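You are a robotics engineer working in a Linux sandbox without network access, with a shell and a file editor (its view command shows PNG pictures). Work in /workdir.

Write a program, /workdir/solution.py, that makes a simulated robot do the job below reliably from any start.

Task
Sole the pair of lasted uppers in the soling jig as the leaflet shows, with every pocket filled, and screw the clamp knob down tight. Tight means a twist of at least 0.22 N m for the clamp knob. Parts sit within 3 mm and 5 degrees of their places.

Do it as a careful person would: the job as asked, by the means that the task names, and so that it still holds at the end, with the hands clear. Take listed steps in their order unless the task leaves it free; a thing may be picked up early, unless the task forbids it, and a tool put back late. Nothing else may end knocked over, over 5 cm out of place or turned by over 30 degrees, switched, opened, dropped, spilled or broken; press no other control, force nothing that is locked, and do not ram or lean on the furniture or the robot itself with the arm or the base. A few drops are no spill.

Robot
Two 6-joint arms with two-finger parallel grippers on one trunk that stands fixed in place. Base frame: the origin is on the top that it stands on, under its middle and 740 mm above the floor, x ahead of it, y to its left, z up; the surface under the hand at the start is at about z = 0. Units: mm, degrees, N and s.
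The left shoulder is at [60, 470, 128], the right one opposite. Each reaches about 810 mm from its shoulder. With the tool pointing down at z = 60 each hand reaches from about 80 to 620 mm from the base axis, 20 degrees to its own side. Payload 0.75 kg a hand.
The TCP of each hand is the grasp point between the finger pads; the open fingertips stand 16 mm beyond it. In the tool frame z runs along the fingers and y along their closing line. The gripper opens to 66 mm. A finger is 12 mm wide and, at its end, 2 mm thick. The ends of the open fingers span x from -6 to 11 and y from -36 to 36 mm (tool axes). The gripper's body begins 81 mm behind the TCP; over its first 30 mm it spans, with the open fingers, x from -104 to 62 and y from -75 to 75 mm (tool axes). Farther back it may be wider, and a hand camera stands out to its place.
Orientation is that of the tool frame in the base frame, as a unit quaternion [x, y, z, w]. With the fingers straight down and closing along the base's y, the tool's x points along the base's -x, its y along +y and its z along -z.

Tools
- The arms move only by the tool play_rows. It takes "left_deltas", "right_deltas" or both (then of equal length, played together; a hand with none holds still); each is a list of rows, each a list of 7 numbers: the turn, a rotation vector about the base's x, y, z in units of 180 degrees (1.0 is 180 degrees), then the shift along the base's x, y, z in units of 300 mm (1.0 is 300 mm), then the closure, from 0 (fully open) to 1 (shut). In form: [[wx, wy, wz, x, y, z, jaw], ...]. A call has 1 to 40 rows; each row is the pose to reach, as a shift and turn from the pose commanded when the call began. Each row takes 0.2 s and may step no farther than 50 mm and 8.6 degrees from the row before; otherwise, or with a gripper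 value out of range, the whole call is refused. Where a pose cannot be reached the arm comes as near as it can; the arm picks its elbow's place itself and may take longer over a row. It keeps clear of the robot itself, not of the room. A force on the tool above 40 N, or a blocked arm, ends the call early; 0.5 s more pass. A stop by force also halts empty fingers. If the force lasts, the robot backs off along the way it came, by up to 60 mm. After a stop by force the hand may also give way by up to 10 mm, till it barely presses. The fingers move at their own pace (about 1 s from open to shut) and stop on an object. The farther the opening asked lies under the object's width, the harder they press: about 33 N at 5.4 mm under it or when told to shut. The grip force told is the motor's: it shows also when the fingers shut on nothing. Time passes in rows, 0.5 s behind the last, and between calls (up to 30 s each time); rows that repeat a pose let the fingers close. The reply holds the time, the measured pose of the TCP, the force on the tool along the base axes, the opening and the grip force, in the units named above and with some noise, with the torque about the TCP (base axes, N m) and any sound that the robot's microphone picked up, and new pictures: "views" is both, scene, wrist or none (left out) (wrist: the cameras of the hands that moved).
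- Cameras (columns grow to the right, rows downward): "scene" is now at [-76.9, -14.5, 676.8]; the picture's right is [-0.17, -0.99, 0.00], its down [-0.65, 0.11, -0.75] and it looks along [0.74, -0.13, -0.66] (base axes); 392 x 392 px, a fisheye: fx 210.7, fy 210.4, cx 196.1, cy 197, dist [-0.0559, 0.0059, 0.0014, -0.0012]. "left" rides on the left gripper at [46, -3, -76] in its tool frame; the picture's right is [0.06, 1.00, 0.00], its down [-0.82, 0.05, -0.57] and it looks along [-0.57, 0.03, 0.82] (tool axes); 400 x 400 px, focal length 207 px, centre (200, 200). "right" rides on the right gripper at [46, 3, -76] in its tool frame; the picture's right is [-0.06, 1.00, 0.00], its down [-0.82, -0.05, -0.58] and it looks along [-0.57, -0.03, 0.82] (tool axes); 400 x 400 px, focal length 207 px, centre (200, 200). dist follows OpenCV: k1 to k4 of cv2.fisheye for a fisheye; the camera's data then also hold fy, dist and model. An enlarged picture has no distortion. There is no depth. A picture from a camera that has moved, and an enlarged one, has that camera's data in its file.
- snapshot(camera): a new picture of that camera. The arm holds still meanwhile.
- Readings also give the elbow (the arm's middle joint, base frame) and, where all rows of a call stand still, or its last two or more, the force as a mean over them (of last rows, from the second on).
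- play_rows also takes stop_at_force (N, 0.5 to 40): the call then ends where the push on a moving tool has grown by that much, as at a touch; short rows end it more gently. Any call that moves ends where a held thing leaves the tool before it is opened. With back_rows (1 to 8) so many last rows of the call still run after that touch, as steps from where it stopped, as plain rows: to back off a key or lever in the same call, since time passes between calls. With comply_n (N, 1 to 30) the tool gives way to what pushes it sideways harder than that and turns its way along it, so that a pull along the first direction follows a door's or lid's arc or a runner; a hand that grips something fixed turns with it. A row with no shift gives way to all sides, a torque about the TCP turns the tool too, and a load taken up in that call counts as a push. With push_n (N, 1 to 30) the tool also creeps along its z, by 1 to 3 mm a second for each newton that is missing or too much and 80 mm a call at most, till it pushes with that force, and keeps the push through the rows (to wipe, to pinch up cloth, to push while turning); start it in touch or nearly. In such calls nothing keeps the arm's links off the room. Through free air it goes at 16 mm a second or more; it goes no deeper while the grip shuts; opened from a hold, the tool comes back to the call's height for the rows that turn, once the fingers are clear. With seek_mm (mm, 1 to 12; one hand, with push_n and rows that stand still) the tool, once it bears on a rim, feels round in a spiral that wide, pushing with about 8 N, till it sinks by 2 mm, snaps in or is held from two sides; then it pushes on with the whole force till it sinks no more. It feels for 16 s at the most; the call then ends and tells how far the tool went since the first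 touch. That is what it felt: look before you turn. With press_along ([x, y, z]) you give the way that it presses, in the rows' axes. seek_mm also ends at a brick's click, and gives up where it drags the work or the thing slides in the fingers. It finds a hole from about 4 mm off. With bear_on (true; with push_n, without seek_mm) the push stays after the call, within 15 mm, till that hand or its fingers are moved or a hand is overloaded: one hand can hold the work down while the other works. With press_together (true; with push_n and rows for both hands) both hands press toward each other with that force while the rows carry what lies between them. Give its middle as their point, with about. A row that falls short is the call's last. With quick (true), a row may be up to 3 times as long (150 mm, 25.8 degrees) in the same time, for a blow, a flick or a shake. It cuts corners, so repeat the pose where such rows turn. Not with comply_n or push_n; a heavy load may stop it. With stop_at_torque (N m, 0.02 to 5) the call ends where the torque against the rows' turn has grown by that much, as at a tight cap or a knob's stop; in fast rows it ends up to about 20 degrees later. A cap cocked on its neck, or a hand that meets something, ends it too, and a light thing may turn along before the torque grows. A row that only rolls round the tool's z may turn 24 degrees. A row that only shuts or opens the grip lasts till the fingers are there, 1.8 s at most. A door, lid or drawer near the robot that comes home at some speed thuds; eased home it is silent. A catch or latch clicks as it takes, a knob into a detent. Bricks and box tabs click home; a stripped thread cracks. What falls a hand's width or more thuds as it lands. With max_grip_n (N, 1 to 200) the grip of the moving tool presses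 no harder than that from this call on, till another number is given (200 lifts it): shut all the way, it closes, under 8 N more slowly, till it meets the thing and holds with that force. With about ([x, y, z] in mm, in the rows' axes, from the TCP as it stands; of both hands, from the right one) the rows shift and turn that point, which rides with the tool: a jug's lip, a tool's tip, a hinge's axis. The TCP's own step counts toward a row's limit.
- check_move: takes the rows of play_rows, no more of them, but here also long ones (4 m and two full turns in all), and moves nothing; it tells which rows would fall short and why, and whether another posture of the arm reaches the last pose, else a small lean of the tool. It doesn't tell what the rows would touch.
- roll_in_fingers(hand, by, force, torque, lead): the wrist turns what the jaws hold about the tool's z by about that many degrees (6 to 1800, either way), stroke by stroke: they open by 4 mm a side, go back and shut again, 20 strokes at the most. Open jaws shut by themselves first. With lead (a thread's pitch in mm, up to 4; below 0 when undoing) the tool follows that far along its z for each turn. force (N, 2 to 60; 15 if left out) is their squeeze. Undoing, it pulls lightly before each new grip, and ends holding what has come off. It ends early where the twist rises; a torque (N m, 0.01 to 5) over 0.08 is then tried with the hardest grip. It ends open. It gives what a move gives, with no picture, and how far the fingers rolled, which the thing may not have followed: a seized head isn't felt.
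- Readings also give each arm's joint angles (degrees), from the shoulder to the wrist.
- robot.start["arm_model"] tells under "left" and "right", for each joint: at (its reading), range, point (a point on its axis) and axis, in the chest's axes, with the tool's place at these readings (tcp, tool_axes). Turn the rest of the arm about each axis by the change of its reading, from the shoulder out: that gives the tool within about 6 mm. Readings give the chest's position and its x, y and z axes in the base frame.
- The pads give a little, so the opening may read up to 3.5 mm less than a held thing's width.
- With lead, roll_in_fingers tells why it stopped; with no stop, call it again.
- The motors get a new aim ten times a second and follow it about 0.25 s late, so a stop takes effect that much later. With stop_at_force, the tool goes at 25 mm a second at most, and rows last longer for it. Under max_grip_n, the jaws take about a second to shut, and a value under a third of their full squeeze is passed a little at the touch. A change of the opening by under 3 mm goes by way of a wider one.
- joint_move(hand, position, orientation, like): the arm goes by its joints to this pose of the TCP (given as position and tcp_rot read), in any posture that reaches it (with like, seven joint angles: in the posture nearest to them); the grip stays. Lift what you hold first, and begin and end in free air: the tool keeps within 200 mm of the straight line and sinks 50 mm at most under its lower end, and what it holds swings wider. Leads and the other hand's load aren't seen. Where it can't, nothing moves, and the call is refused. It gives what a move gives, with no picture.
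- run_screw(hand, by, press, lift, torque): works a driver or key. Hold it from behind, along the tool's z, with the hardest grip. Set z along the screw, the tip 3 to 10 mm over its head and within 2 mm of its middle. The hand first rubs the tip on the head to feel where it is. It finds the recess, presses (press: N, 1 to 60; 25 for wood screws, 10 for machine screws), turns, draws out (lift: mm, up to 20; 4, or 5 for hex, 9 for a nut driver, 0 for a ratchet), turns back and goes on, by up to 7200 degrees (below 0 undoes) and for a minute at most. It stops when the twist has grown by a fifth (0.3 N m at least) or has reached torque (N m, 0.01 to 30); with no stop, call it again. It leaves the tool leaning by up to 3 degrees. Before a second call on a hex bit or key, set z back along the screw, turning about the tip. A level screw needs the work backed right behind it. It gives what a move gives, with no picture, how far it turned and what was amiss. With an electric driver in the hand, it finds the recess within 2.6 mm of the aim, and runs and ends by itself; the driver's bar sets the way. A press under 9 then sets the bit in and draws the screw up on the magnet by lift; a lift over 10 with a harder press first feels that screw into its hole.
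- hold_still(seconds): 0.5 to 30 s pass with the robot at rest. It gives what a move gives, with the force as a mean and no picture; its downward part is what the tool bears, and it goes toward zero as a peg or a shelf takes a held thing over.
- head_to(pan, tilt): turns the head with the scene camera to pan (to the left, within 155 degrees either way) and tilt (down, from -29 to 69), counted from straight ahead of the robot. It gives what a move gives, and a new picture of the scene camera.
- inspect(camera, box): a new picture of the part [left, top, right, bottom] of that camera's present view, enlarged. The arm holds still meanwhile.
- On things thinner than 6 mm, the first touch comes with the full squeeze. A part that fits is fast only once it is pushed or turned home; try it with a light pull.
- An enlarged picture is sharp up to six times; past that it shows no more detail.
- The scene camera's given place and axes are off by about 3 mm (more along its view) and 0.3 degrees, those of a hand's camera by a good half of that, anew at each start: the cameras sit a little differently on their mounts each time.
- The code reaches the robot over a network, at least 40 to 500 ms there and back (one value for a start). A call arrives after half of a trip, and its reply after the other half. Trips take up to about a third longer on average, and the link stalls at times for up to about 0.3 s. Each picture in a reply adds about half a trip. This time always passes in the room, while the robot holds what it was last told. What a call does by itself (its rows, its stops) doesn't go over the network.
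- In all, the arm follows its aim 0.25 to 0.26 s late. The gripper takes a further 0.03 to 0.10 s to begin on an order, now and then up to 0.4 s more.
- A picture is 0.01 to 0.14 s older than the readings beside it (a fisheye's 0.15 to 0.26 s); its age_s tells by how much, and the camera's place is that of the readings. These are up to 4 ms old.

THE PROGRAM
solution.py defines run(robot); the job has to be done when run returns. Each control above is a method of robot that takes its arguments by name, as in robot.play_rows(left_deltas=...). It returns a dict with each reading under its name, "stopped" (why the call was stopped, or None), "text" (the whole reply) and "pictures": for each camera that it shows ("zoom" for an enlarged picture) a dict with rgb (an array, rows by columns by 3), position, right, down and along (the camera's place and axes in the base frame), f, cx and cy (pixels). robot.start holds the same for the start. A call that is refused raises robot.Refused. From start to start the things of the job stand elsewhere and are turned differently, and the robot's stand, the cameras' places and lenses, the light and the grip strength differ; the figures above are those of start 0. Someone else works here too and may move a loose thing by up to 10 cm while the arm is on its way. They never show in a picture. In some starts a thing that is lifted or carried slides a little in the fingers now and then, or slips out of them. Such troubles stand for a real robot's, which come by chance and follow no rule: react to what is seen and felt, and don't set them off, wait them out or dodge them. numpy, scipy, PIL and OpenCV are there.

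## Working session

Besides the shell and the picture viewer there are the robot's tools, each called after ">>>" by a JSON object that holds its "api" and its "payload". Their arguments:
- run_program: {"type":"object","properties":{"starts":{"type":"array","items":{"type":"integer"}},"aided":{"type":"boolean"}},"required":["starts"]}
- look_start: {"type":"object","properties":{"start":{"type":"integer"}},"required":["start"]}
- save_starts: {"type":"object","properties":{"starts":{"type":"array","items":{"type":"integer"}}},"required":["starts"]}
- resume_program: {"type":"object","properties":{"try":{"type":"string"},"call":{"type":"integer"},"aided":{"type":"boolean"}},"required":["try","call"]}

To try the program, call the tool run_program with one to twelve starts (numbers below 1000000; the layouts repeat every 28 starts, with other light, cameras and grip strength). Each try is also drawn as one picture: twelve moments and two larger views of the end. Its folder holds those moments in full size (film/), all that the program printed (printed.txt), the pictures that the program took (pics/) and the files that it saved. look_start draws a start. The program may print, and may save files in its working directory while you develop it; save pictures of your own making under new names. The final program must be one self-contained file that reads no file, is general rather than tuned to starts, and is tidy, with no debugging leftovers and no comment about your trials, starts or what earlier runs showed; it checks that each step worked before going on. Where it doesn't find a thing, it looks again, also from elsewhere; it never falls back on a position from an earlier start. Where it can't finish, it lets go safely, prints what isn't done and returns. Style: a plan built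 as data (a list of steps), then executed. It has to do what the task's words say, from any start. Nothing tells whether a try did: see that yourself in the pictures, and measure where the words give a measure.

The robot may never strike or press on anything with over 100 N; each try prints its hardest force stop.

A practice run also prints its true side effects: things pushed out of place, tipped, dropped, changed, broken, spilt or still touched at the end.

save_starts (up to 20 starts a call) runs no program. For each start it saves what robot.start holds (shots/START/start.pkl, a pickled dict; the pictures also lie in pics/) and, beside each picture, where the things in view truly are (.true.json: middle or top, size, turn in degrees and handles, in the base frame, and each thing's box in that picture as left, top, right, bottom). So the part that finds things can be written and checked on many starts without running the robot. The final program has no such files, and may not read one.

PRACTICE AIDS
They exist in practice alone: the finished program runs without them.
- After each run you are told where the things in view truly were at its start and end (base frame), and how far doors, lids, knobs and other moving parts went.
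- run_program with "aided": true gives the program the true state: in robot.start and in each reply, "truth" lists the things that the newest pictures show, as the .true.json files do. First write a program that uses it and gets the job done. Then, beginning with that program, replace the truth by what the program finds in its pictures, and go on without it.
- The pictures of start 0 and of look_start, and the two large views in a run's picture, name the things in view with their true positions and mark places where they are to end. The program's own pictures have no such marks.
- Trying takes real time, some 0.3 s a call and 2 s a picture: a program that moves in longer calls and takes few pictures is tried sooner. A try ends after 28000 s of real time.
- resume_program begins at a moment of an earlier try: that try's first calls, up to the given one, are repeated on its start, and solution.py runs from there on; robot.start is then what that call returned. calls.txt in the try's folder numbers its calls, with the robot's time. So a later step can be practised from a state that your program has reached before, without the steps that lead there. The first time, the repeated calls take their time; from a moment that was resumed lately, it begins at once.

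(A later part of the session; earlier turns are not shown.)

```bash
cd /workdir && grep -E '^ [lr] |STOP' runs/022_start2/out.txt | cut -c1-170
```

```text
 l free p [2.  0.5 7.1] lag [ 0.23 -0.53  0.25 -0.07 -0.34  0.28] F [ 2.8 -2.4  4.3] T [0.17, 0.24, -0.04]
 l 4 p [1.  0.5 3.8] lag [ 0.25 -0.43  0.2  -0.11 -0.38  0.4 ] F [ 2.9 -2.4  4.5] T [0.21, 0.22, -0.03]
 l 0 p [-0.1  1.2 -1.6] lag [ 0.21 -0.34 -0.25 -0.11 -0.13  0.4 ] F [ 0.6 -0.2  3.9] T [0.21, 0.17, -0.04]
 l -3 p [-0.   1.  -2.1] lag [ 0.22 -0.12 -0.17 -0.12 -0.31  0.41] F [ 1.8 -1.   9.4] T [0.19, 0.27, -0.02]
 l -6 p [-0.   1.  -2.2] lag [ 0.21  0.13 -0.03 -0.11 -0.63  0.41] F [ 3.5 -2.3 14.5] T [0.36, 0.42, -0.05]
 l -10 p [-0.   1.  -2.2] lag [ 0.2   0.43  0.23 -0.11 -1.17  0.41] F [-4.4  5.8 16.9] T [0.26, 0.37, -0.08]
 l -15 p [-0.   1.  -2.2] lag [ 0.2   0.84  0.48 -0.12 -1.77  0.41] F [-1.7  3.5 24.1] T [0.55, 0.62, -0.07]
 l -20 p [-0.1  1.  -2.3] lag [ 0.2   1.34  0.55 -0.12 -2.19  0.51] F [-3.9  6.2 28.8] T [0.66, 0.68, -0.13]
 l -28 p [-0.2  1.  -2.3] lag [ 0.19  2.17  0.64 -0.12 -2.86  0.6 ] F [-8.4 11.4 36.8] T [0.75, 0.87, -0.26]
 l seen p [-0.1  1.  -2.1] lag [ 0.19  2.17  0.64 -0.12 -2.86  0.6 ] F [-9.1 11.9 36.4] T [0.73, 0.85, -0.23]
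 l -15 p [-0.2  1.  -1.9] lag [ 0.07  1.16 -0.55  0.22 -1.19  0.29] F [-19.1  22.2  17.5] T [-0.14, 0.05, -0.14]
 l -6 p [-0.1  1.  -1.8] lag [ 0.08  0.41 -0.97  0.5   0.16  0.08] F [-11.8  15.3   7.2] T [-0.13, -0.15, -0.14]
 l x2 p [ 0.1  0.8 -1.9] lag [-0.22  0.17 -0.55  0.3  -0.66 -0.11] F [-16.   16.7   7.4] T [-0.07, -0.15, -0.05]
 l x4 p [ 1.6 -0.8 -2. ] lag [-0.35 -0.04 -0.2   0.21 -1.13 -0.16] F [-7.7  6.8 11.5] T [0.34, 0.21, 0.0]
 l x8 p [ 3.5 -2.3 -1.9] lag [-0.58  0.17 -0.59  0.09 -0.76 -0.28] F [-16.3  14.5   6. ] T [0.04, -0.02, 0.05]
 l x12 p [ 7.4 -4.1 -1.8] lag [-0.65  0.01 -0.32 -0.37 -0.73 -0.2 ] F [-15.7  12.    7.4] T [0.12, 0.06, 0.03]
 r free p [0.6 0.7 7.9] lag [ 0.18 -0.34  0.08 -0.21 -0.24  0.23] F [1.8 1.  4.4] T [-0.15, 0.21, -0.02]
 r 4 p [0.1 0.3 4.4] lag [ 0.1  -0.37  0.25  0.   -0.49  0.07] F [2.2 1.5 4.5] T [-0.16, 0.27, 0.0]
 r 0 p [-0.4  1.1 -0.3] lag [-0.02 -0.4   0.17  0.3  -0.3  -0.37] F [2.2 1.7 4.5] T [-0.14, 0.25, 0.01]
 r -3 p [-0.3  1.5 -2.4] lag [-0.25 -0.37  0.3   0.27 -0.41 -0.37] F [1.6 2.3 8.4] T [-0.16, 0.14, -0.01]
 r -6 p [-0.3  1.5 -2.3] lag [-0.25 -0.11  0.45  0.28 -0.76 -0.37] F [ 4.5  3.8 14.4] T [-0.27, 0.26, 0.03]
 r -10 p [-0.4  1.4 -2.4] lag [-0.18  0.31  0.49  0.1  -1.09 -0.18] F [ 2.5  3.1 18.9] T [-0.57, 0.27, -0.02]
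 r -15 p [-0.3  1.4 -2.4] lag [-0.16  0.82  0.58  0.06 -1.51 -0.18] F [ 0.4  1.  22. ] T [-0.63, 0.32, -0.02]
 r -20 p [-0.4  1.3 -2.4] lag [-0.16  1.44  0.47  0.08 -1.73 -0.18] F [-2.4 -1.9 26.8] T [-0.64, 0.46, -0.01]
 r -28 p [-0.5  1.3 -2.3] lag [-0.16  2.35  0.48  0.08 -2.33 -0.17] F [-6.9 -6.4 37.6] T [-0.88, 0.58, -0.05]
 r seen p [-0.2  1.4 -2.2] lag [-0.16  2.39  0.41  0.08 -2.22 -0.17] F [-8.  -7.  37.2] T [-0.91, 0.54, -0.04]
 r -15 p [-0.2  1.5 -2.1] lag [-0.16  1.22 -0.57  0.09 -0.66 -0.27] F [-17.7 -15.8  15.8] T [-0.07, -0.12, -0.03]
 r -6 p [-0.1  1.4 -2. ] lag [-0.16  0.36 -0.85  0.09  0.54 -0.27] F [-11.2  -9.6   5.4] T [0.11, -0.2, -0.04]
 r x2 p [-0.   1.6 -2.1] lag [-0.31  0.39 -0.91  0.07  0.23 -0.42] F [-13.4 -10.8   5.4] T [0.1, -0.22, -0.03]
 r x4 p [ 0.   1.6 -2.1] lag [-0.44  0.45 -1.03  0.   -0.01 -0.57] F [-16.3 -12.7   6.7] T [0.0, -0.2, -0.04]
 r x8 p [ 2.5  2.7 -2.2] lag [-0.56  0.32 -0.86 -0.2  -0.36 -0.39] F [-17.8 -12.7   6.8] T [0.03, -0.17, -0.04]
 r x12 p [ 5.9  3.6 -2.2] lag [-0.64  0.33 -0.88 -0.58 -0.28 -0.29] F [-17.7 -11.3   6.6] T [-0.12, 0.05, -0.09]
```

```bash
cd /workdir && ls && wc -l src/*.py && cat mk.py && cat src/c_arm.py
```

```text
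L.py
S.py
a.py
armobs.pkl
dev.py
explib.py
jigobs.pkl
jigobs2.pkl
kin.py
m_arm.py
m_cams.py
m_cap.py
m_finger.py
m_fric.py
m_jig.py
m_jig2.py
m_jig3.py
m_leaf.py
m_mos.py
m_parts.py
m_plan.py
m_ref.py
m_seat.py
m_stiff.py
m_sur.py
m_sur2.py
m_up2.py
m_up3.py
m_upper.py
mk.py
model_bar.pkl
model_cap.pkl
model_knob.pkl
model_light.pkl
model_midsole.pkl
model_outsole.pkl
model_pad.pkl
model_shank.pkl
model_upper.pkl
model_upper2.pkl
mont.py
partviews.pkl
pics
runs
shots
solution.py
src
start0
t_cal.py
t_col.py
t_dev.py
t_fine.py
t_fric.py
t_prec.py
t_sur.py
x_knob.py
x_press.py
  121 src/a_geo.py
  309 src/b_fit.py
  236 src/c_arm.py
  197 src/d_shapes.py
  277 src/e_scene.py
  122 src/f_plan.py
  372 src/g_job.py
 1634 total
import sys,glob
# mk.py [extra file | python statement]... -> solution.py from src/*.py
s=''.join(open(f).read() for f in sorted(glob.glob('src/*.py')))
import base64
for e in sys.argv[1:]: s+='\nRESUME='+repr(base64.b64encode(open(e,'rb').read()))+'\n' if e.endswith('.pkl') else '\n\n'+(open(e).read() if e.endswith('.py') else e+'\n')
open('solution.py','w').write(s); compile(s,'solution.py','exec'); print(len(s.splitlines()),'lines')


# ---------------------------------------------------------------- the arms

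SIDES = {'left': 1, 'right': -1}
DOWN = turn('y', 180)
FULL_GAP = 66.0
CAMERA_MOUNT = {'left': twist([46.78, -2.82, -75.81, -28.09, -26.41, 83.66]),
                'right': twist([46.60, 2.91, -76.05, -26.84, -28.53, 90.24])}


class Trouble(Exception):
    """A step did not go as it should."""


class Arm:
    """One arm: its kinematics, the estimate of its errors, and moves that make up for joint friction."""

    UPPER_ARM, BEND, FOREARM, HAND = 305.85, 11.23, 300.0, 199.8
    SAG = np.array([0.0, 0.175, 0.13, 0.6, 0.4, 0.0])
    FRICTION = np.array([0.11, 1.12, 0.25, 0.14, 0.15, 0.17])
    ERROR_SPREAD = [1.5, 1.0, 1.0, 4.0, 4.0, 4.0, 9.0, 5.0, 5.0, 0.5, 0.5, 0.3, 0.06, 0.06, 0.4, 0.4]
    MOUNT_SPREAD = [1.2, 1.2, 3.0, 0.2, 0.2, 0.2]
    DRIFT_SPREAD = [0.4, 0.4, 0.4, 0.08, 0.08, 0.08]

    def __init__(self, robot, side, belief):
        self.robot, self.side, self.belief = robot, side, belief
        model = robot.start['arm_model'][side]
        self.shoulder = np.array(model['point'][1]) + np.round(robot.start['chest position'])
        self.sense = np.array([-1, 1, 1, -1, 1, -1.0]) if model['axis'][0][2] < 0 else np.ones(6)
        self.limits = np.array(model['range'])[[0, 1, 3, 4, 5, 6]]
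        self.groups = [side + ' errors', side + ' drift', side + ' mount']
        for group, spread in zip(self.groups, (self.ERROR_SPREAD, self.DRIFT_SPREAD, self.MOUNT_SPREAD)):
            belief.reset(group, spread)
        self.heading, self.bias = np.zeros(6), np.zeros(6)
        self.closure, self.synced = 0.0, False
        self.read(robot.start)
        self.aim = self.last_look = self.joints
        self.told_mount = inv(self.forward(self.joints)) @ View(robot.start['pictures'][side]).given

    # kinematics

    def frames(self, joints):
        """The elbow, the wrist and the tool, without errors."""
        q = joints * self.sense
        waist = pose(self.shoulder) @ turn('z', q[0])
        elbow = waist @ turn('y', q[1] + self.BEND) @ shift(z=self.UPPER_ARM)
        wrist = elbow @ turn('y', q[2] - self.BEND) @ shift(z=self.FOREARM) @ turn('z', q[3])
        return elbow, wrist, wrist @ turn('y', q[4]) @ turn('z', q[5]) @ shift(z=self.HAND)

    def forward(self, joints):
        return self.frames(joints)[2]

    def inverse(self, T):
        wrist = T[:3, 3] - T[:3, 2] * self.HAND - self.shoulder
        far, a, b = norm(wrist), self.UPPER_ARM, self.FOREARM
        if not 60 < far < a + b - 0.5:
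            return None
        waist = np.degrees(np.arctan2(wrist[1], wrist[0]))
        slope = np.degrees(np.arctan2(norm(wrist[:2]), wrist[2]))
        upper = slope - np.degrees(np.arccos((a * a + far * far - b * b) / (2 * a * far)))
        fore = slope + np.degrees(np.arccos((b * b + far * far - a * a) / (2 * b * far)))
        M = (turn('z', waist) @ turn('y', fore)).T[:3, :3] @ T[:3, :3]
        hand = np.degrees([np.arctan2(M[1, 2], M[0, 2]), np.arccos(np.clip(M[2, 2], -1, 1)), np.arctan2(M[2, 1], -M[2, 0])])
        return np.r_[waist, upper - self.BEND, fore - upper + self.BEND, hand] * self.sense

    def gravity(self, joints):
        """Roughly the torque (N m) that the arm's weight puts on each joint."""
        elbow, wrist, tool = self.frames(joints)
        e, w = elbow[:3, 3], wrist[:3, 3]
        hand = w + 80 * tool[:3, 2]
        levers = [0.52 * (e - self.shoulder) + 0.7 * ((e + w) / 2 - self.shoulder) + 0.9 * (hand - self.shoulder),
                  0.35 * (w - e) + 0.9 * (hand - e), 0.9 * (hand - w), 0.9 * (hand - w)]
        axes = [elbow[:3, 1], elbow[:3, 1], wrist[:3, 2], wrist[:3, 1]]
        torques = [9.81e-3 * (lever[0] * axis[1] - lever[1] * axis[0]) for lever, axis in zip(levers, axes)]
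        return np.r_[0, torques, 0] * self.sense

    def _errors(self, joints, values):
        errors = values[self.groups[0]]
        offsets = errors[:6] + np.r_[0, errors[12:], 0] * self.gravity(joints)
        return offsets, pose(self.shoulder) @ twist(errors[6:12]) @ pose(-self.shoulder), twist(values[self.groups[1]])

    def pose(self, values=None, joints=None):
        """Where the tool truly is, as far as known."""
        joints = self.joints if joints is None else joints
        offsets, base, drift = self._errors(joints, values or self.belief)
        return base @ self.forward(joints + offsets) @ drift

    def mount(self, values=None):
        return CAMERA_MOUNT[self.side] @ twist((values or self.belief)[self.groups[2]])

    def solve(self, T):
        """The joint readings that truly put the tool at T, or None."""
        _, base, drift = self._errors(self.joints, self.belief)
        joints = self.inverse(inv(base) @ T @ inv(drift))
        return None if joints is None else joints - self._errors(joints, self.belief)[0]

    def slack(self, joints):
        """How many degrees these joints keep from their limits and from a straight elbow or wrist."""
        if joints is None:
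            return -99.0
        inside = np.minimum(joints - self.limits[:, 0], self.limits[:, 1] - joints).min()
        return min(inside - 4, joints[2] - self.BEND - 10, joints[4] - 10, 100 - abs(joints[3]))

    # readings

    def read(self, reply):
        side = self.side
        joints = np.array(reply[side + '_joint angles'])[[0, 1, 3, 4, 5, 6]]
        told = pose(reply[side + '_position'], Rotation.from_quat(reply[side + '_tcp_rot']).as_matrix())
        weights = 1 / np.array([0.12, 0.12, 0.12, 0.1, 0.1, 0.1])
        miss = [untwist(inv(told) @ self.forward(joints + step)) * weights for step in np.vstack([np.zeros(6), np.eye(6) * 0.1])]
        J = (np.array(miss[1:]) - miss[0]).T / 0.1
        self.joints = joints - np.linalg.solve(J.T @ J + np.eye(6) / 0.05 ** 2, J.T @ miss[0])
        self.gap, self.grip = reply[side + '_finger_gap'], reply[side + '_finger_force']
        self.force = np.array(reply.get(side + '_mean force', reply[side + '_wrist_force']))
        self.twist = -np.dot(reply[side + '_torque'], told[:3, 2])
        self.reply = reply

    # moves

    def _aims(self, path):
        """What to command so that the joints follow this path in spite of sag and friction."""
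        before, aims = self.joints, []
        for joints in path:
            moving = np.abs(joints - before) > 0.12
            self.heading = np.where(moving, np.sign(joints - before), self.heading)
            before = np.where(moving, joints, before)
            aims.append(joints - self._lag(joints))
        return aims

    def _lag(self, joints):
        return self.SAG * self.gravity(joints) - self.FRICTION * self.heading + self.bias

    def _rows(self, aims):
        """Poses along these joint aims, close enough together for rows."""
        poses, before = [], self.aim
        for aim in aims:
            step = untwist(inv(self.forward(before)) @ self.forward(aim))
            count = int(max(norm(step[:3]) / 45, norm(step[3:]) / 8)) + 1
            poses += [before + (aim - before) * (k + 1) / count for k in range(count)]
            before = aim
        return poses

    def send(self, aims, **options):
        """Play joint aims as rows."""
        aims = self._rows(aims)
        for first in range(0, len(aims), 40):
            chunk, start = aims[first:first + 40], self.forward(self.aim)
            rows = []
            for T in map(self.forward, chunk):
                rows.append([*(untwist(T @ inv(start))[3:] / 180), *((T[:3, 3] - start[:3, 3]) / 300), self.closure])
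            self.read(self.robot.play_rows(**{self.side + '_deltas': np.array(rows).tolist()}, **options))
            self.aim = chunk[-1]
            if self.reply['stopped']:
                self.aim, self.synced = self.joints, False
                raise Trouble('the move was stopped: ' + str(self.reply['stopped']))

    def follow(self, path, learn=True, **options):
        """Go through these joint readings."""
        self.send(self._aims(path), **options)
        if learn:
            self.bias += np.clip(0.5 * (self.joints - self.aim - self._lag(self.joints)), -0.3, 0.3)

    def jump(self, joints):
        """Go by the joints, in free air; this also makes the commanded pose known."""
        aim = self._aims([joints])[0]
        T = self.forward(aim)
        like = np.insert(aim, 2, 0.0).tolist()
        self.read(self.robot.joint_move(hand=self.side, position=T[:3, 3].tolist(), like=like,
                                        orientation=Rotation.from_matrix(T[:3, :3]).as_quat().tolist()))
        self.aim, self.synced = aim, True

    def line(self, goal, step=25.0, start=None):
        """The joints along the straight way to a true pose."""
        start = self.pose() if start is None else start
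        way, spin = goal[:3, 3] - start[:3, 3], untwist(goal @ inv(start))[3:]
        count = int(max(norm(way) / step, norm(spin) / 6)) + 1
        shares = np.arange(1, count + 1) / count
        path = [self.solve(pose(start[:3, 3] + s * way, (twist([0, 0, 0, *(s * spin)]) @ start)[:3, :3])) for s in shares]
        if min(map(self.slack, path)) < -4:
            raise Trouble('the pose is out of reach')
        return path

    def go(self, goal, step=25.0, **options):
        self.follow(self.line(goal, step), **options)

    def settle(self, goal, across=0.6, upright=1.5, tries=6):
        """Creep toward a true pose till the tool is that near to it."""
        for _ in range(tries):
            miss = self.pose()[:3, 3] - goal[:3, 3]
            if norm(miss[:2]) <= across and abs(miss[2]) <= upright:
                break
            self.go(goal, 4.0)

    def wiggle_in(self, above, inside, home, radius, push):
        """Sink from above to home while the waist and the wrist sway the tool in small circles, widest till inside.

        Then press down by so many mm of command, and ease off again.
        """
        lead, sinking, rest = self.line(above, 3.0), self.line(inside, 1.1 / radius, above), self.line(home, 1.5, inside)
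        aims = np.array(self._aims(lead + sinking + rest + rest[-1:]))
        here = self.forward(sinking[0])[:2, 3]
        J = np.array([self.forward(sinking[0] + step)[:2, 3] - here for step in 0.1 * np.eye(6)]).T / 0.1
        free_joints = np.diag([1, 0, 0, 0.3, 1, 0])
        sway = free_joints @ J.T @ inv(J @ free_joints @ J.T)
        for k in range(len(sinking) + len(rest) - 1):
            size, phase = min(1.0, (k + 1) / 4) if k < len(sinking) else 0.5, k * 2 * np.pi / 6
            aims[len(lead) + k] += size * (radius * sway @ [np.cos(phase), np.sin(phase)] + np.eye(6)[5] * 0.8 * np.sin(0.7 * phase))
        inward = 0.26 * unit(self.shoulder[:2] - home[:2, 3])
        down = self.solve(shift(*inward, -1) @ home) - rest[-1]
        self.send([*aims, *(aims[-1] + down * push * share for share in (0.5, 1, 1, 1, 0.5, 0) if push)])

    def roll(self, degrees, pace, **options):
        """Turn the last joint alone, clockwise as seen along the tool."""
        count = int(abs(degrees) / pace + 0.99)
        self.send([self.aim + np.eye(6)[5] * self.sense * degrees * (k + 1) / count for k in range(count)], **options)

    def set_gap(self, gap):
        self.closure = float(np.clip(1 - gap / FULL_GAP, 0, 1))
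        self.send([self.aim])

    # pictures

    def view(self):
        """A picture of the hand's camera."""
        view = View(self.robot.snapshot(camera=self.side)['pictures'][self.side])
        joints = self.inverse(view.given @ inv(self.told_mount))
        if joints is not None and np.abs(wrap(joints - self.joints)).max() < 1:
            self.joints = self.joints + wrap(joints - self.joints)
        self.belief.fade(self.groups[1], np.exp(-norm(self.joints - self.last_look) / 40), self.DRIFT_SPREAD)
        self.last_look = self.joints
        return view

    def camera(self, values=None):
        return self.pose(values) @ self.mount(values)
```

```bash
cd /workdir && cat src/g_job.py
```

```text
# ---------------------------------------------------------------- the job

Step = namedtuple('Step', 'action name side kind base seat entry', defaults=[None] * 5)
"""Put a part of a kind on the base at the seat (in the base's frame); it is guided over the last entry mm."""


def soling_plan():
    def pocket(side, centre):
        return shift(centre[0], centre[1] * SIDES[side], MIDSOLE_BED - POCKET_DEPTH)

    def place(side, name, *details):
        return Step('place', f'{side} {name}', side, *details)

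    steps = [place(side, 'outsole', OUTSOLE[side], 'jig', shift(2.4, 62 * sign, PLATE_TOP), 6) for side, sign in SIDES.items()]
    steps += [place(side, 'midsole', MIDSOLE[side], f'{side} outsole', shift(z=OUTSOLE_FLOOR), 6) for side in SIDES]
    steps += [place(side, kind.name, kind, f'{side} midsole', pocket(side, centre), POCKET_DEPTH)
              for kind, centre in ((SHANK, SHANK_POCKET), (LIGHT, LIGHT_POCKET)) for side in SIDES]
    steps += [place(side, f'{where} pad', PAD, f'{side} midsole', pocket(side, centre), POCKET_DEPTH)
              for side in SIDES for where, centre in zip(('heel', 'outer', 'inner'), ROUND_POCKETS)]
    steps += [place(side, 'upper', UPPER[side], f'{side} midsole', shift(z=MIDSOLE_BED), 6) for side in SIDES]
    steps += [place(side, 'cap', CAP, f'{side} upper', shift(NECK[0], NECK[1] * sign, CAP_SEAT), NECK_TOP - CAP_SEAT)
              for side, sign in SIDES.items()]
    steps += [Step('place', 'press bar', None, BAR, 'jig', flat(STUD_X, 0, BAR_SEAT, 90), STUD_TOP - BAR_SEAT),
              Step('place', 'clamp knob', None, KNOB, 'jig', shift(STUD_X, 0, THREAD_START), STUD_TOP - THREAD_START),
              Step('tighten', 'tightening', base='clamp knob')]
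    return steps


PLAN = soling_plan()
STROKE, PITCH = 300.0, 1.25


class Job:
    """Carries out the steps of the plan."""

    def __init__(self, robot):
        self.robot, self.belief = robot, Belief()
        self.arms = [Arm(robot, side, self.belief) for side in SIDES]
        self.scene = Scene(robot, self.belief, [step.kind for step in PLAN if step.kind])
        self.placed = {'jig': self.scene.jig}

    # getting about

    def held(self, arm):
        return next((part for part in self.scene.parts if part.known and part.parent is arm), None)

    @staticmethod
    def rest(arm):
        return arm.solve(shift(230, 560 * SIDES[arm.side], 330) @ DOWN)

    def park(self, arm):
        if norm(arm.joints - self.rest(arm)) > 10:
            self.drive(arm, self.rest(arm))

    def drive(self, arm, joints):
        part = self.held(arm)
        points = hand_points(max(arm.gap, FULL_GAP * (1 - arm.closure)))
        if part:
            points = np.vstack([points, carry(part.local(), part.kind.skin)])
        arm.follow(route(arm, self.scene.ground(part), points, joints))

    @staticmethod
    def rise(arm, height):
        """Go straight up; after a stop, this also makes the commanded pose known again."""
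        T = arm.pose()
        stages = [raised(arm, T, T[2, 3] + height * share) for share in np.linspace(0.2, 1, 5)]
        arm.follow([joints for joints in stages if joints is not None] or [arm.joints], learn=arm.synced)
        if not arm.synced:
            arm.jump(arm.joints)

    def travel(self, arm, T):
        """Go to T, or as near as the arm reaches, with the other arm out of the way."""
        for other in self.arms:
            if other is not arm:
                self.park(other)
        joints = raised(arm, T, 0)
        if joints is None:
            raise Trouble('the pose is out of reach')
        self.drive(arm, joints)

    # finding things

    def survey(self):
        scene = self.scene
        views = scene.tiles()
        if not scene.jig.known:
            scene.find_fixtures(views)
        scene.find_parts(views, scene.head_camera, ['head'], scene.loose())

    def prepare(self):
        for arm in self.arms:
            arm.jump(self.rest(arm))
        self.survey()
        for arm in self.arms:
            self.calibrate(arm)

    def calibrate(self, arm):
        """Learn the arm's errors from looks at the jig in various postures."""
        sign, jig, ground, count = SIDES[arm.side], self.scene.jig, self.scene.ground(), 0
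        for yaw, lean, bearing, distance in ((0, 10, -40, 340), (80, 15, -100, 340), (-60, 22, -60, 320), (-140, 22, -50, 320),
                                             (30, 25, -30, 320), (-100, 12, -60, 330), (120, 22, -70, 320), (-30, 28, -90, 320)):
            R = turn('z', sign * bearing) @ turn('y', -lean) @ turn('z', sign * (yaw - bearing)) @ DOWN
            eye = carry(jig.pose(), [0, 10 * sign, 10]) - distance * carry(R, [-0.2, 0, 0.98])
            T = shift(*(eye - carry(R, arm.mount()[:3, 3]))) @ R
            if count == 5 or arm.slack(arm.solve(T)) < 0 or ground.room(carry(shift(z=-20) @ T, hand_points(FULL_GAP))) < 15:
                continue
            self.travel(arm, T)
            view = arm.view()
            if not count:
                self.fit_mount(arm, view)
            rolls = [{(arm.groups[0], 5): roll} for roll in ((0,) if count else (-5, 0, 5))]
            fit = self.scene.look(arm, view, [jig], 24 if count else 40, rolls, (10, 5, 3, 2), near=0)
            if fit.score[jig] > 0.5:
                self.belief.accept(fit)
                count += 1
        if count < 2:
            raise Trouble(f'the {arm.side} hand does not see the jig')

    def fit_mount(self, arm, view):
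        def layout_from(values):
            return [(view, FINGERS[s], inv(arm.mount(values)) @ shift(y=s * arm.gap / 2), True) for s in (-1, 1)]

        depths = [{(arm.groups[2], 2): z} for z in (-6, -3, 0, 3, 6)]
        self.belief.accept(self.belief.fit(arm.groups[2:], layout_from, guesses=depths))

    def observe(self, arm, focus, search=0, least=0.4):
        """Look at these things with the hand's camera and take in what is seen."""
        view, fits = arm.view(), []
        for reach in sorted({search, 10, 30}):
            fits.append(self.scene.look(arm, view, focus, reach))
            if fits[-1].score[focus[0]] > 0.72:
                break
        fit = max(fits, key=lambda fit: fit.score[focus[0]] - fit.surprise / 100)
        if fit.score[focus[0]] < least:
            raise Trouble(f'the {focus[0].kind.name} is not where it should be')
        self.belief.accept(fit)
        return fit

    def step_back(self, arm):
        """Move the hand so that its camera sees aslant what lies below the fingers."""
        T, ground = arm.pose(), self.scene.ground()
        back = unit(T[:3, 0] * [1, 1, 0])
        for way, lift in ((60, 0), (60, 25), (35, 0)):
            goal = shift(*(way * back)) @ shift(z=lift) @ T
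            if arm.slack(arm.solve(goal)) >= 0 and ground.room(carry(goal, hand_points(FULL_GAP))) >= 8:
                return self.travel(arm, goal)

    # picking and placing

    def candidates(self, step):
        """The loose parts that suit a step; each side keeps to those that lie farthest out on it."""
        parts = [part for part in self.scene.loose(step.kind) if part.known]
        if not parts:
            raise Trouble(f'no {step.kind.name} is in sight')
        count = sum(other.kind is step.kind and other.side == step.side and other.name not in self.placed for other in PLAN)
        return sorted(parts, key=lambda part: -SIDES.get(step.side, 0) * part.pose()[1, 3])[:count]

    def choose(self, step):
        """The part for a step, how to move it, and a spot on the table if it has to be set down on the way."""
        target, ground, options = self.placed[step.base].pose() @ step.seat, self.scene.ground(), []
        places = {arm: stations(arm, ground, step.kind, shift(z=self.standoff(step)) @ target, step.entry + 6) for arm in self.arms}
        for part in self.candidates(step):
            ground = self.scene.ground(part)
            picks = {arm: stations(arm, ground, step.kind, part.pose(), 30) for arm in self.arms}
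            choice = min((best_choice(arm, step.kind, picks[arm], places[arm]) for arm in self.arms), key=lambda c: c.cost)
            options.append((choice.cost, min(map(min, picks.values())), part, choice, ground, picks))
        cost, _, part, choice, ground, picks = min(options, key=lambda option: option[:2])
        if cost > 16:
            detour, first_leg, spot = relay(self.arms, ground, part, picks, places)
            if detour < cost + 4:
                return part, first_leg, spot
        if cost == np.inf:
            raise Trouble(f'the {step.kind.name} cannot be reached')
        return part, choice, None

    @staticmethod
    def standoff(step):
        """How far above its seat a part is let go: the fingertips cannot follow it into a pocket."""
        return step.entry - step.kind.grips[0].tips + 0.6 if step.entry == step.kind.height else 0.0

    def pick(self, part, choice):
        arm, grasp = choice.arm, choice.grasp

        def goal(height=0.0):
            return shift(z=height) @ part.pose() @ turn('z', choice.pick_turn) @ grasp.tool

        room = self.scene.ground(part).room(carry(goal(), hand_points(grasp.width + 5)))
        arm.closure = max(0.0, 1 - (grasp.width + 5 + np.clip(room - 1, 0, 7)) / FULL_GAP)
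        above = part.kind.height - part.kind.grips[0].tips + 7
        self.travel(arm, goal(above + 60))
        part.loosen(lying(3, 3))
        self.observe(arm, [part], search=20)
        arm.go(goal(above))
        part.loosen(lying(1, 1))
        self.observe(arm, [part])
        arm.settle(goal(above), 1.5, 4, 2)
        arm.go(goal(), 4)
        arm.settle(goal(), 2.5, 1.2, 2)
        found = inv(arm.pose()) @ part.pose() @ turn('z', choice.pick_turn)
        arm.set_gap(0)
        if not grasp.width - 4.5 < arm.gap < grasp.width + 2.5:
            raise Trouble(f'the fingers did not close on the {part.kind.name}')
        pivot = grasp.tool @ shift(*FINGERTIP.mean(0))
        miss = untwist(inv(pivot) @ grasp.tool @ found @ pivot) * [1, 0, 1, 0.5, 1, 0]
        part.put(inv(grasp.tool) @ pivot @ twist(miss) @ inv(pivot), [1.2, 0.7, 1.2, 1.5, 2, 2], arm, pivot)
        part.width = grasp.width
        arm.go(shift(z=25) @ arm.pose(), 8)

    def lay_down(self, part, spot):
        """Set a held part on the table, and let go."""
        arm = part.parent
        goal = spot @ inv(part.local())
        self.travel(arm, shift(z=30) @ goal)
        arm.go(shift(z=-4) @ goal, 4, learn=False)
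        arm.set_gap(part.width + 9)
        part.put(spot, lying(2, 2))
        self.rise(arm, 45)

    def insert(self, part, choice, step):
        """Set a held part on its seat, and let go."""
        arm, base, entry, standoff = choice.arm, self.placed[step.base], step.entry, self.standoff(step)
        seat = step.seat @ turn('z', choice.place_turn)

        def goal(height):
            return shift(z=height) @ base.pose() @ seat @ inv(part.local())

        def observe():
            part.loosen(free(0.5, 0.7))
            self.observe(arm, [part, base])

        self.travel(arm, goal(entry + 30))
        if base is not self.scene.jig:
            base.loosen(lying(0.3, 0.3))
        observe()
        lead = np.zeros(3)
        for attempt, offset in enumerate(((0, 0), (0, 0), (1, 0), (-1, 0))):
            arm.go(goal(entry + 5), 8)
            observe()
            heights = entry + 2, max(entry - 6, standoff - 1), standoff - 2.5
            aside = shift(*lead) @ shift(*carry(base.pose() - pose(base.pose()[:3, 3], np.zeros((3, 3))), [*offset, 0]))
            arm.wiggle_in(*(aside @ goal(height) for height in heights), 2.0 + 0.3 * attempt, 0 if standoff else 4)
            observe()
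            miss = inv(base.pose() @ seat) @ part.pose()
            proud = carry(miss, at_height(part.kind.blocks[0][0], 0))[:, 2].max() - standoff
            print('   miss', untwist(miss).round(1), 'proud', round(proud, 1), arm.force)
            if proud < max(3.0, entry - 12) or attempt == 3:
                break
            lead[:2] += 0.6 * (base.pose() @ seat - part.pose())[:2, 3]
        else:
            raise Trouble(f'the {part.kind.name} does not go into its place')
        arm.set_gap(part.width + 5)
        part.put(seat, [0.6, 0.6, 2.5, 2, 2, 1.5], base)
        self.rise(arm, 30)
        arm.closure = 0.0
        self.step_back(arm)
        self.observe(arm, [part], least=0.0)
        print('   rests', self.belief[part.name].round(1))
        part.put(part.before @ twist(self.belief[part.name] * [1, 1, 0, 0, 0, 1]), [0.4, 0.4, 0.2, 0.1, 0.1, 0.3], base)

    def place(self, step):
        part, choice, spot = self.choose(step)
        if spot is not None:
            self.pick(part, choice)
            self.lay_down(part, spot @ turn('z', choice.place_turn))
            part, choice, _ = self.choose(step)
        self.pick(part, choice)
        self.insert(part, choice, step)
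        part.done, self.placed[step.name] = True, part

    # tightening

    def wrench(self, knob):
        """The arm and the tool's pose, in the knob's frame, from which the last joint has a long stroke about its axis."""
        for lean in range(9):
            for arm in sorted(self.arms, key=lambda arm: norm(arm.shoulder - knob.pose()[:3, 3])):
                way = carry(inv(knob.pose()), arm.shoulder)
                tool = shift(z=11) @ turn('z', np.degrees(np.arctan2(way[1], way[0]))) @ turn('y', lean) @ DOWN @ shift(z=-11)
                if min(arm.slack(arm.solve(shift(z=z) @ knob.pose() @ tool @ turn('z', 90))) for z in (0, 10)) >= 2:
                    roll = arm.solve(knob.pose() @ tool)[5] * arm.sense[5]
                    return arm, tool @ turn('z', -STROKE / 2 - roll)
        raise Trouble('the knob is out of reach')

    def tighten(self, step):
        knob = self.placed[step.base]
        arm, tool = self.wrench(knob)
        print('  wrench', arm.side, np.degrees(np.arccos(-tool[2, 2])))
        width, arm.closure = knob.width, 1 - (knob.width + 12) / FULL_GAP
        self.travel(arm, shift(z=22) @ knob.pose() @ tool)
        total = 0
        for stroke in range(14):
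            knob.loosen([0, 0, 0.5, 0, 0, 0])
            self.observe(arm, [knob], least=0.3)
            arm.go(knob.pose() @ tool, 4)
            arm.settle(knob.pose() @ tool, 1.2, 1.5, 3)
            arm.set_gap(0)
            if not width - 4.5 < arm.gap < width + 2.5:
                raise Trouble('the fingers did not close on the knob')
            first, tight = arm.joints[5], False
            try:
                arm.roll(STROKE, 6, stop_at_torque=0.12)
            except Trouble:
                print('   stop at', total + abs(arm.joints[5] - first), arm.twist)
                for _ in range(60):
                    if arm.twist > 0.42 or arm.joints[5] * arm.sense[5] > 168:
                        break
                    arm.roll(3, 1.5)
                    print(f'   tw {abs(arm.joints[5] - first):.1f} lag {abs(arm.aim[5] - arm.joints[5]):.1f} {arm.twist:.2f} gap {arm.gap}')
                tight = arm.twist > 0.42
            turned = abs(arm.joints[5] - first)
            total += turned
            print('   stroke', round(total), round(arm.twist, 2), (arm.pose()[:3, 3] - knob.pose()[:3, 3]).round(1), knob.pose()[2, 3].round(1))
            arm.set_gap(width + 12)
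            knob.before = shift(z=-PITCH * turned / 360) @ knob.before
            if tight:
                self.rise(arm, 30)
                self.step_back(arm)
                knob.loosen([0, 0, 2, 0, 0, 0])
                self.observe(arm, [knob], least=0.3)
                print('   tight', knob.pose()[2, 3].round(1))
                self.placed[step.name] = knob
                return
            if not arm.synced:
                self.rise(arm, 30)
            arm.follow(between(arm, arm.joints, arm.solve(shift(z=4) @ knob.pose() @ tool)))
        raise Trouble('the knob does not get tight')

    # when something goes wrong

    def empty_hand(self, arm):
        """Get a hand empty and up in free air, from whatever state."""
        part = self.held(arm)
        if part and arm.gap < part.width - 5:
            part.known, part = False, None
        if not part and arm.closure > 0.95:
            arm.set_gap(arm.gap + 8)
        if arm.pose()[2, 3] < 200 or not arm.synced:
            self.rise(arm, 45)
        if part:
            ground, points = self.scene.ground(part), hand_points(part.width + 9)
            spots = [spot @ turn('z', t) for spot in free_spots(ground, part.kind, (220, 0.5 * arm.shoulder[1])) for t in part.kind.turns]
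            self.lay_down(part, min(spots, key=lambda spot: station_cost(arm, ground, points, spot @ inv(part.local()), 30)))

    def clear_hands(self):
        for arm in self.arms:
            self.empty_hand(arm)
        for arm in self.arms:
            self.park(arm)

    def carry_out(self, step):
        """Do a step; after a mishap, take stock and begin it again."""
        for attempt in range(6):
            try:
                if attempt:
                    self.clear_hands()
                    self.survey()
                getattr(self, step.action)(step)
                return True
            except (Trouble, self.robot.Refused) as trouble:
                print(f'{step.name}: {trouble}')
        return False


def run(robot):
    job = Job(robot)
    job.prepare()
    for number, step in enumerate(PLAN):
        if not job.carry_out(step):
            print('Not done:', ', '.join(step.name for step in PLAN[number:]))
            break
    job.clear_hands()
```

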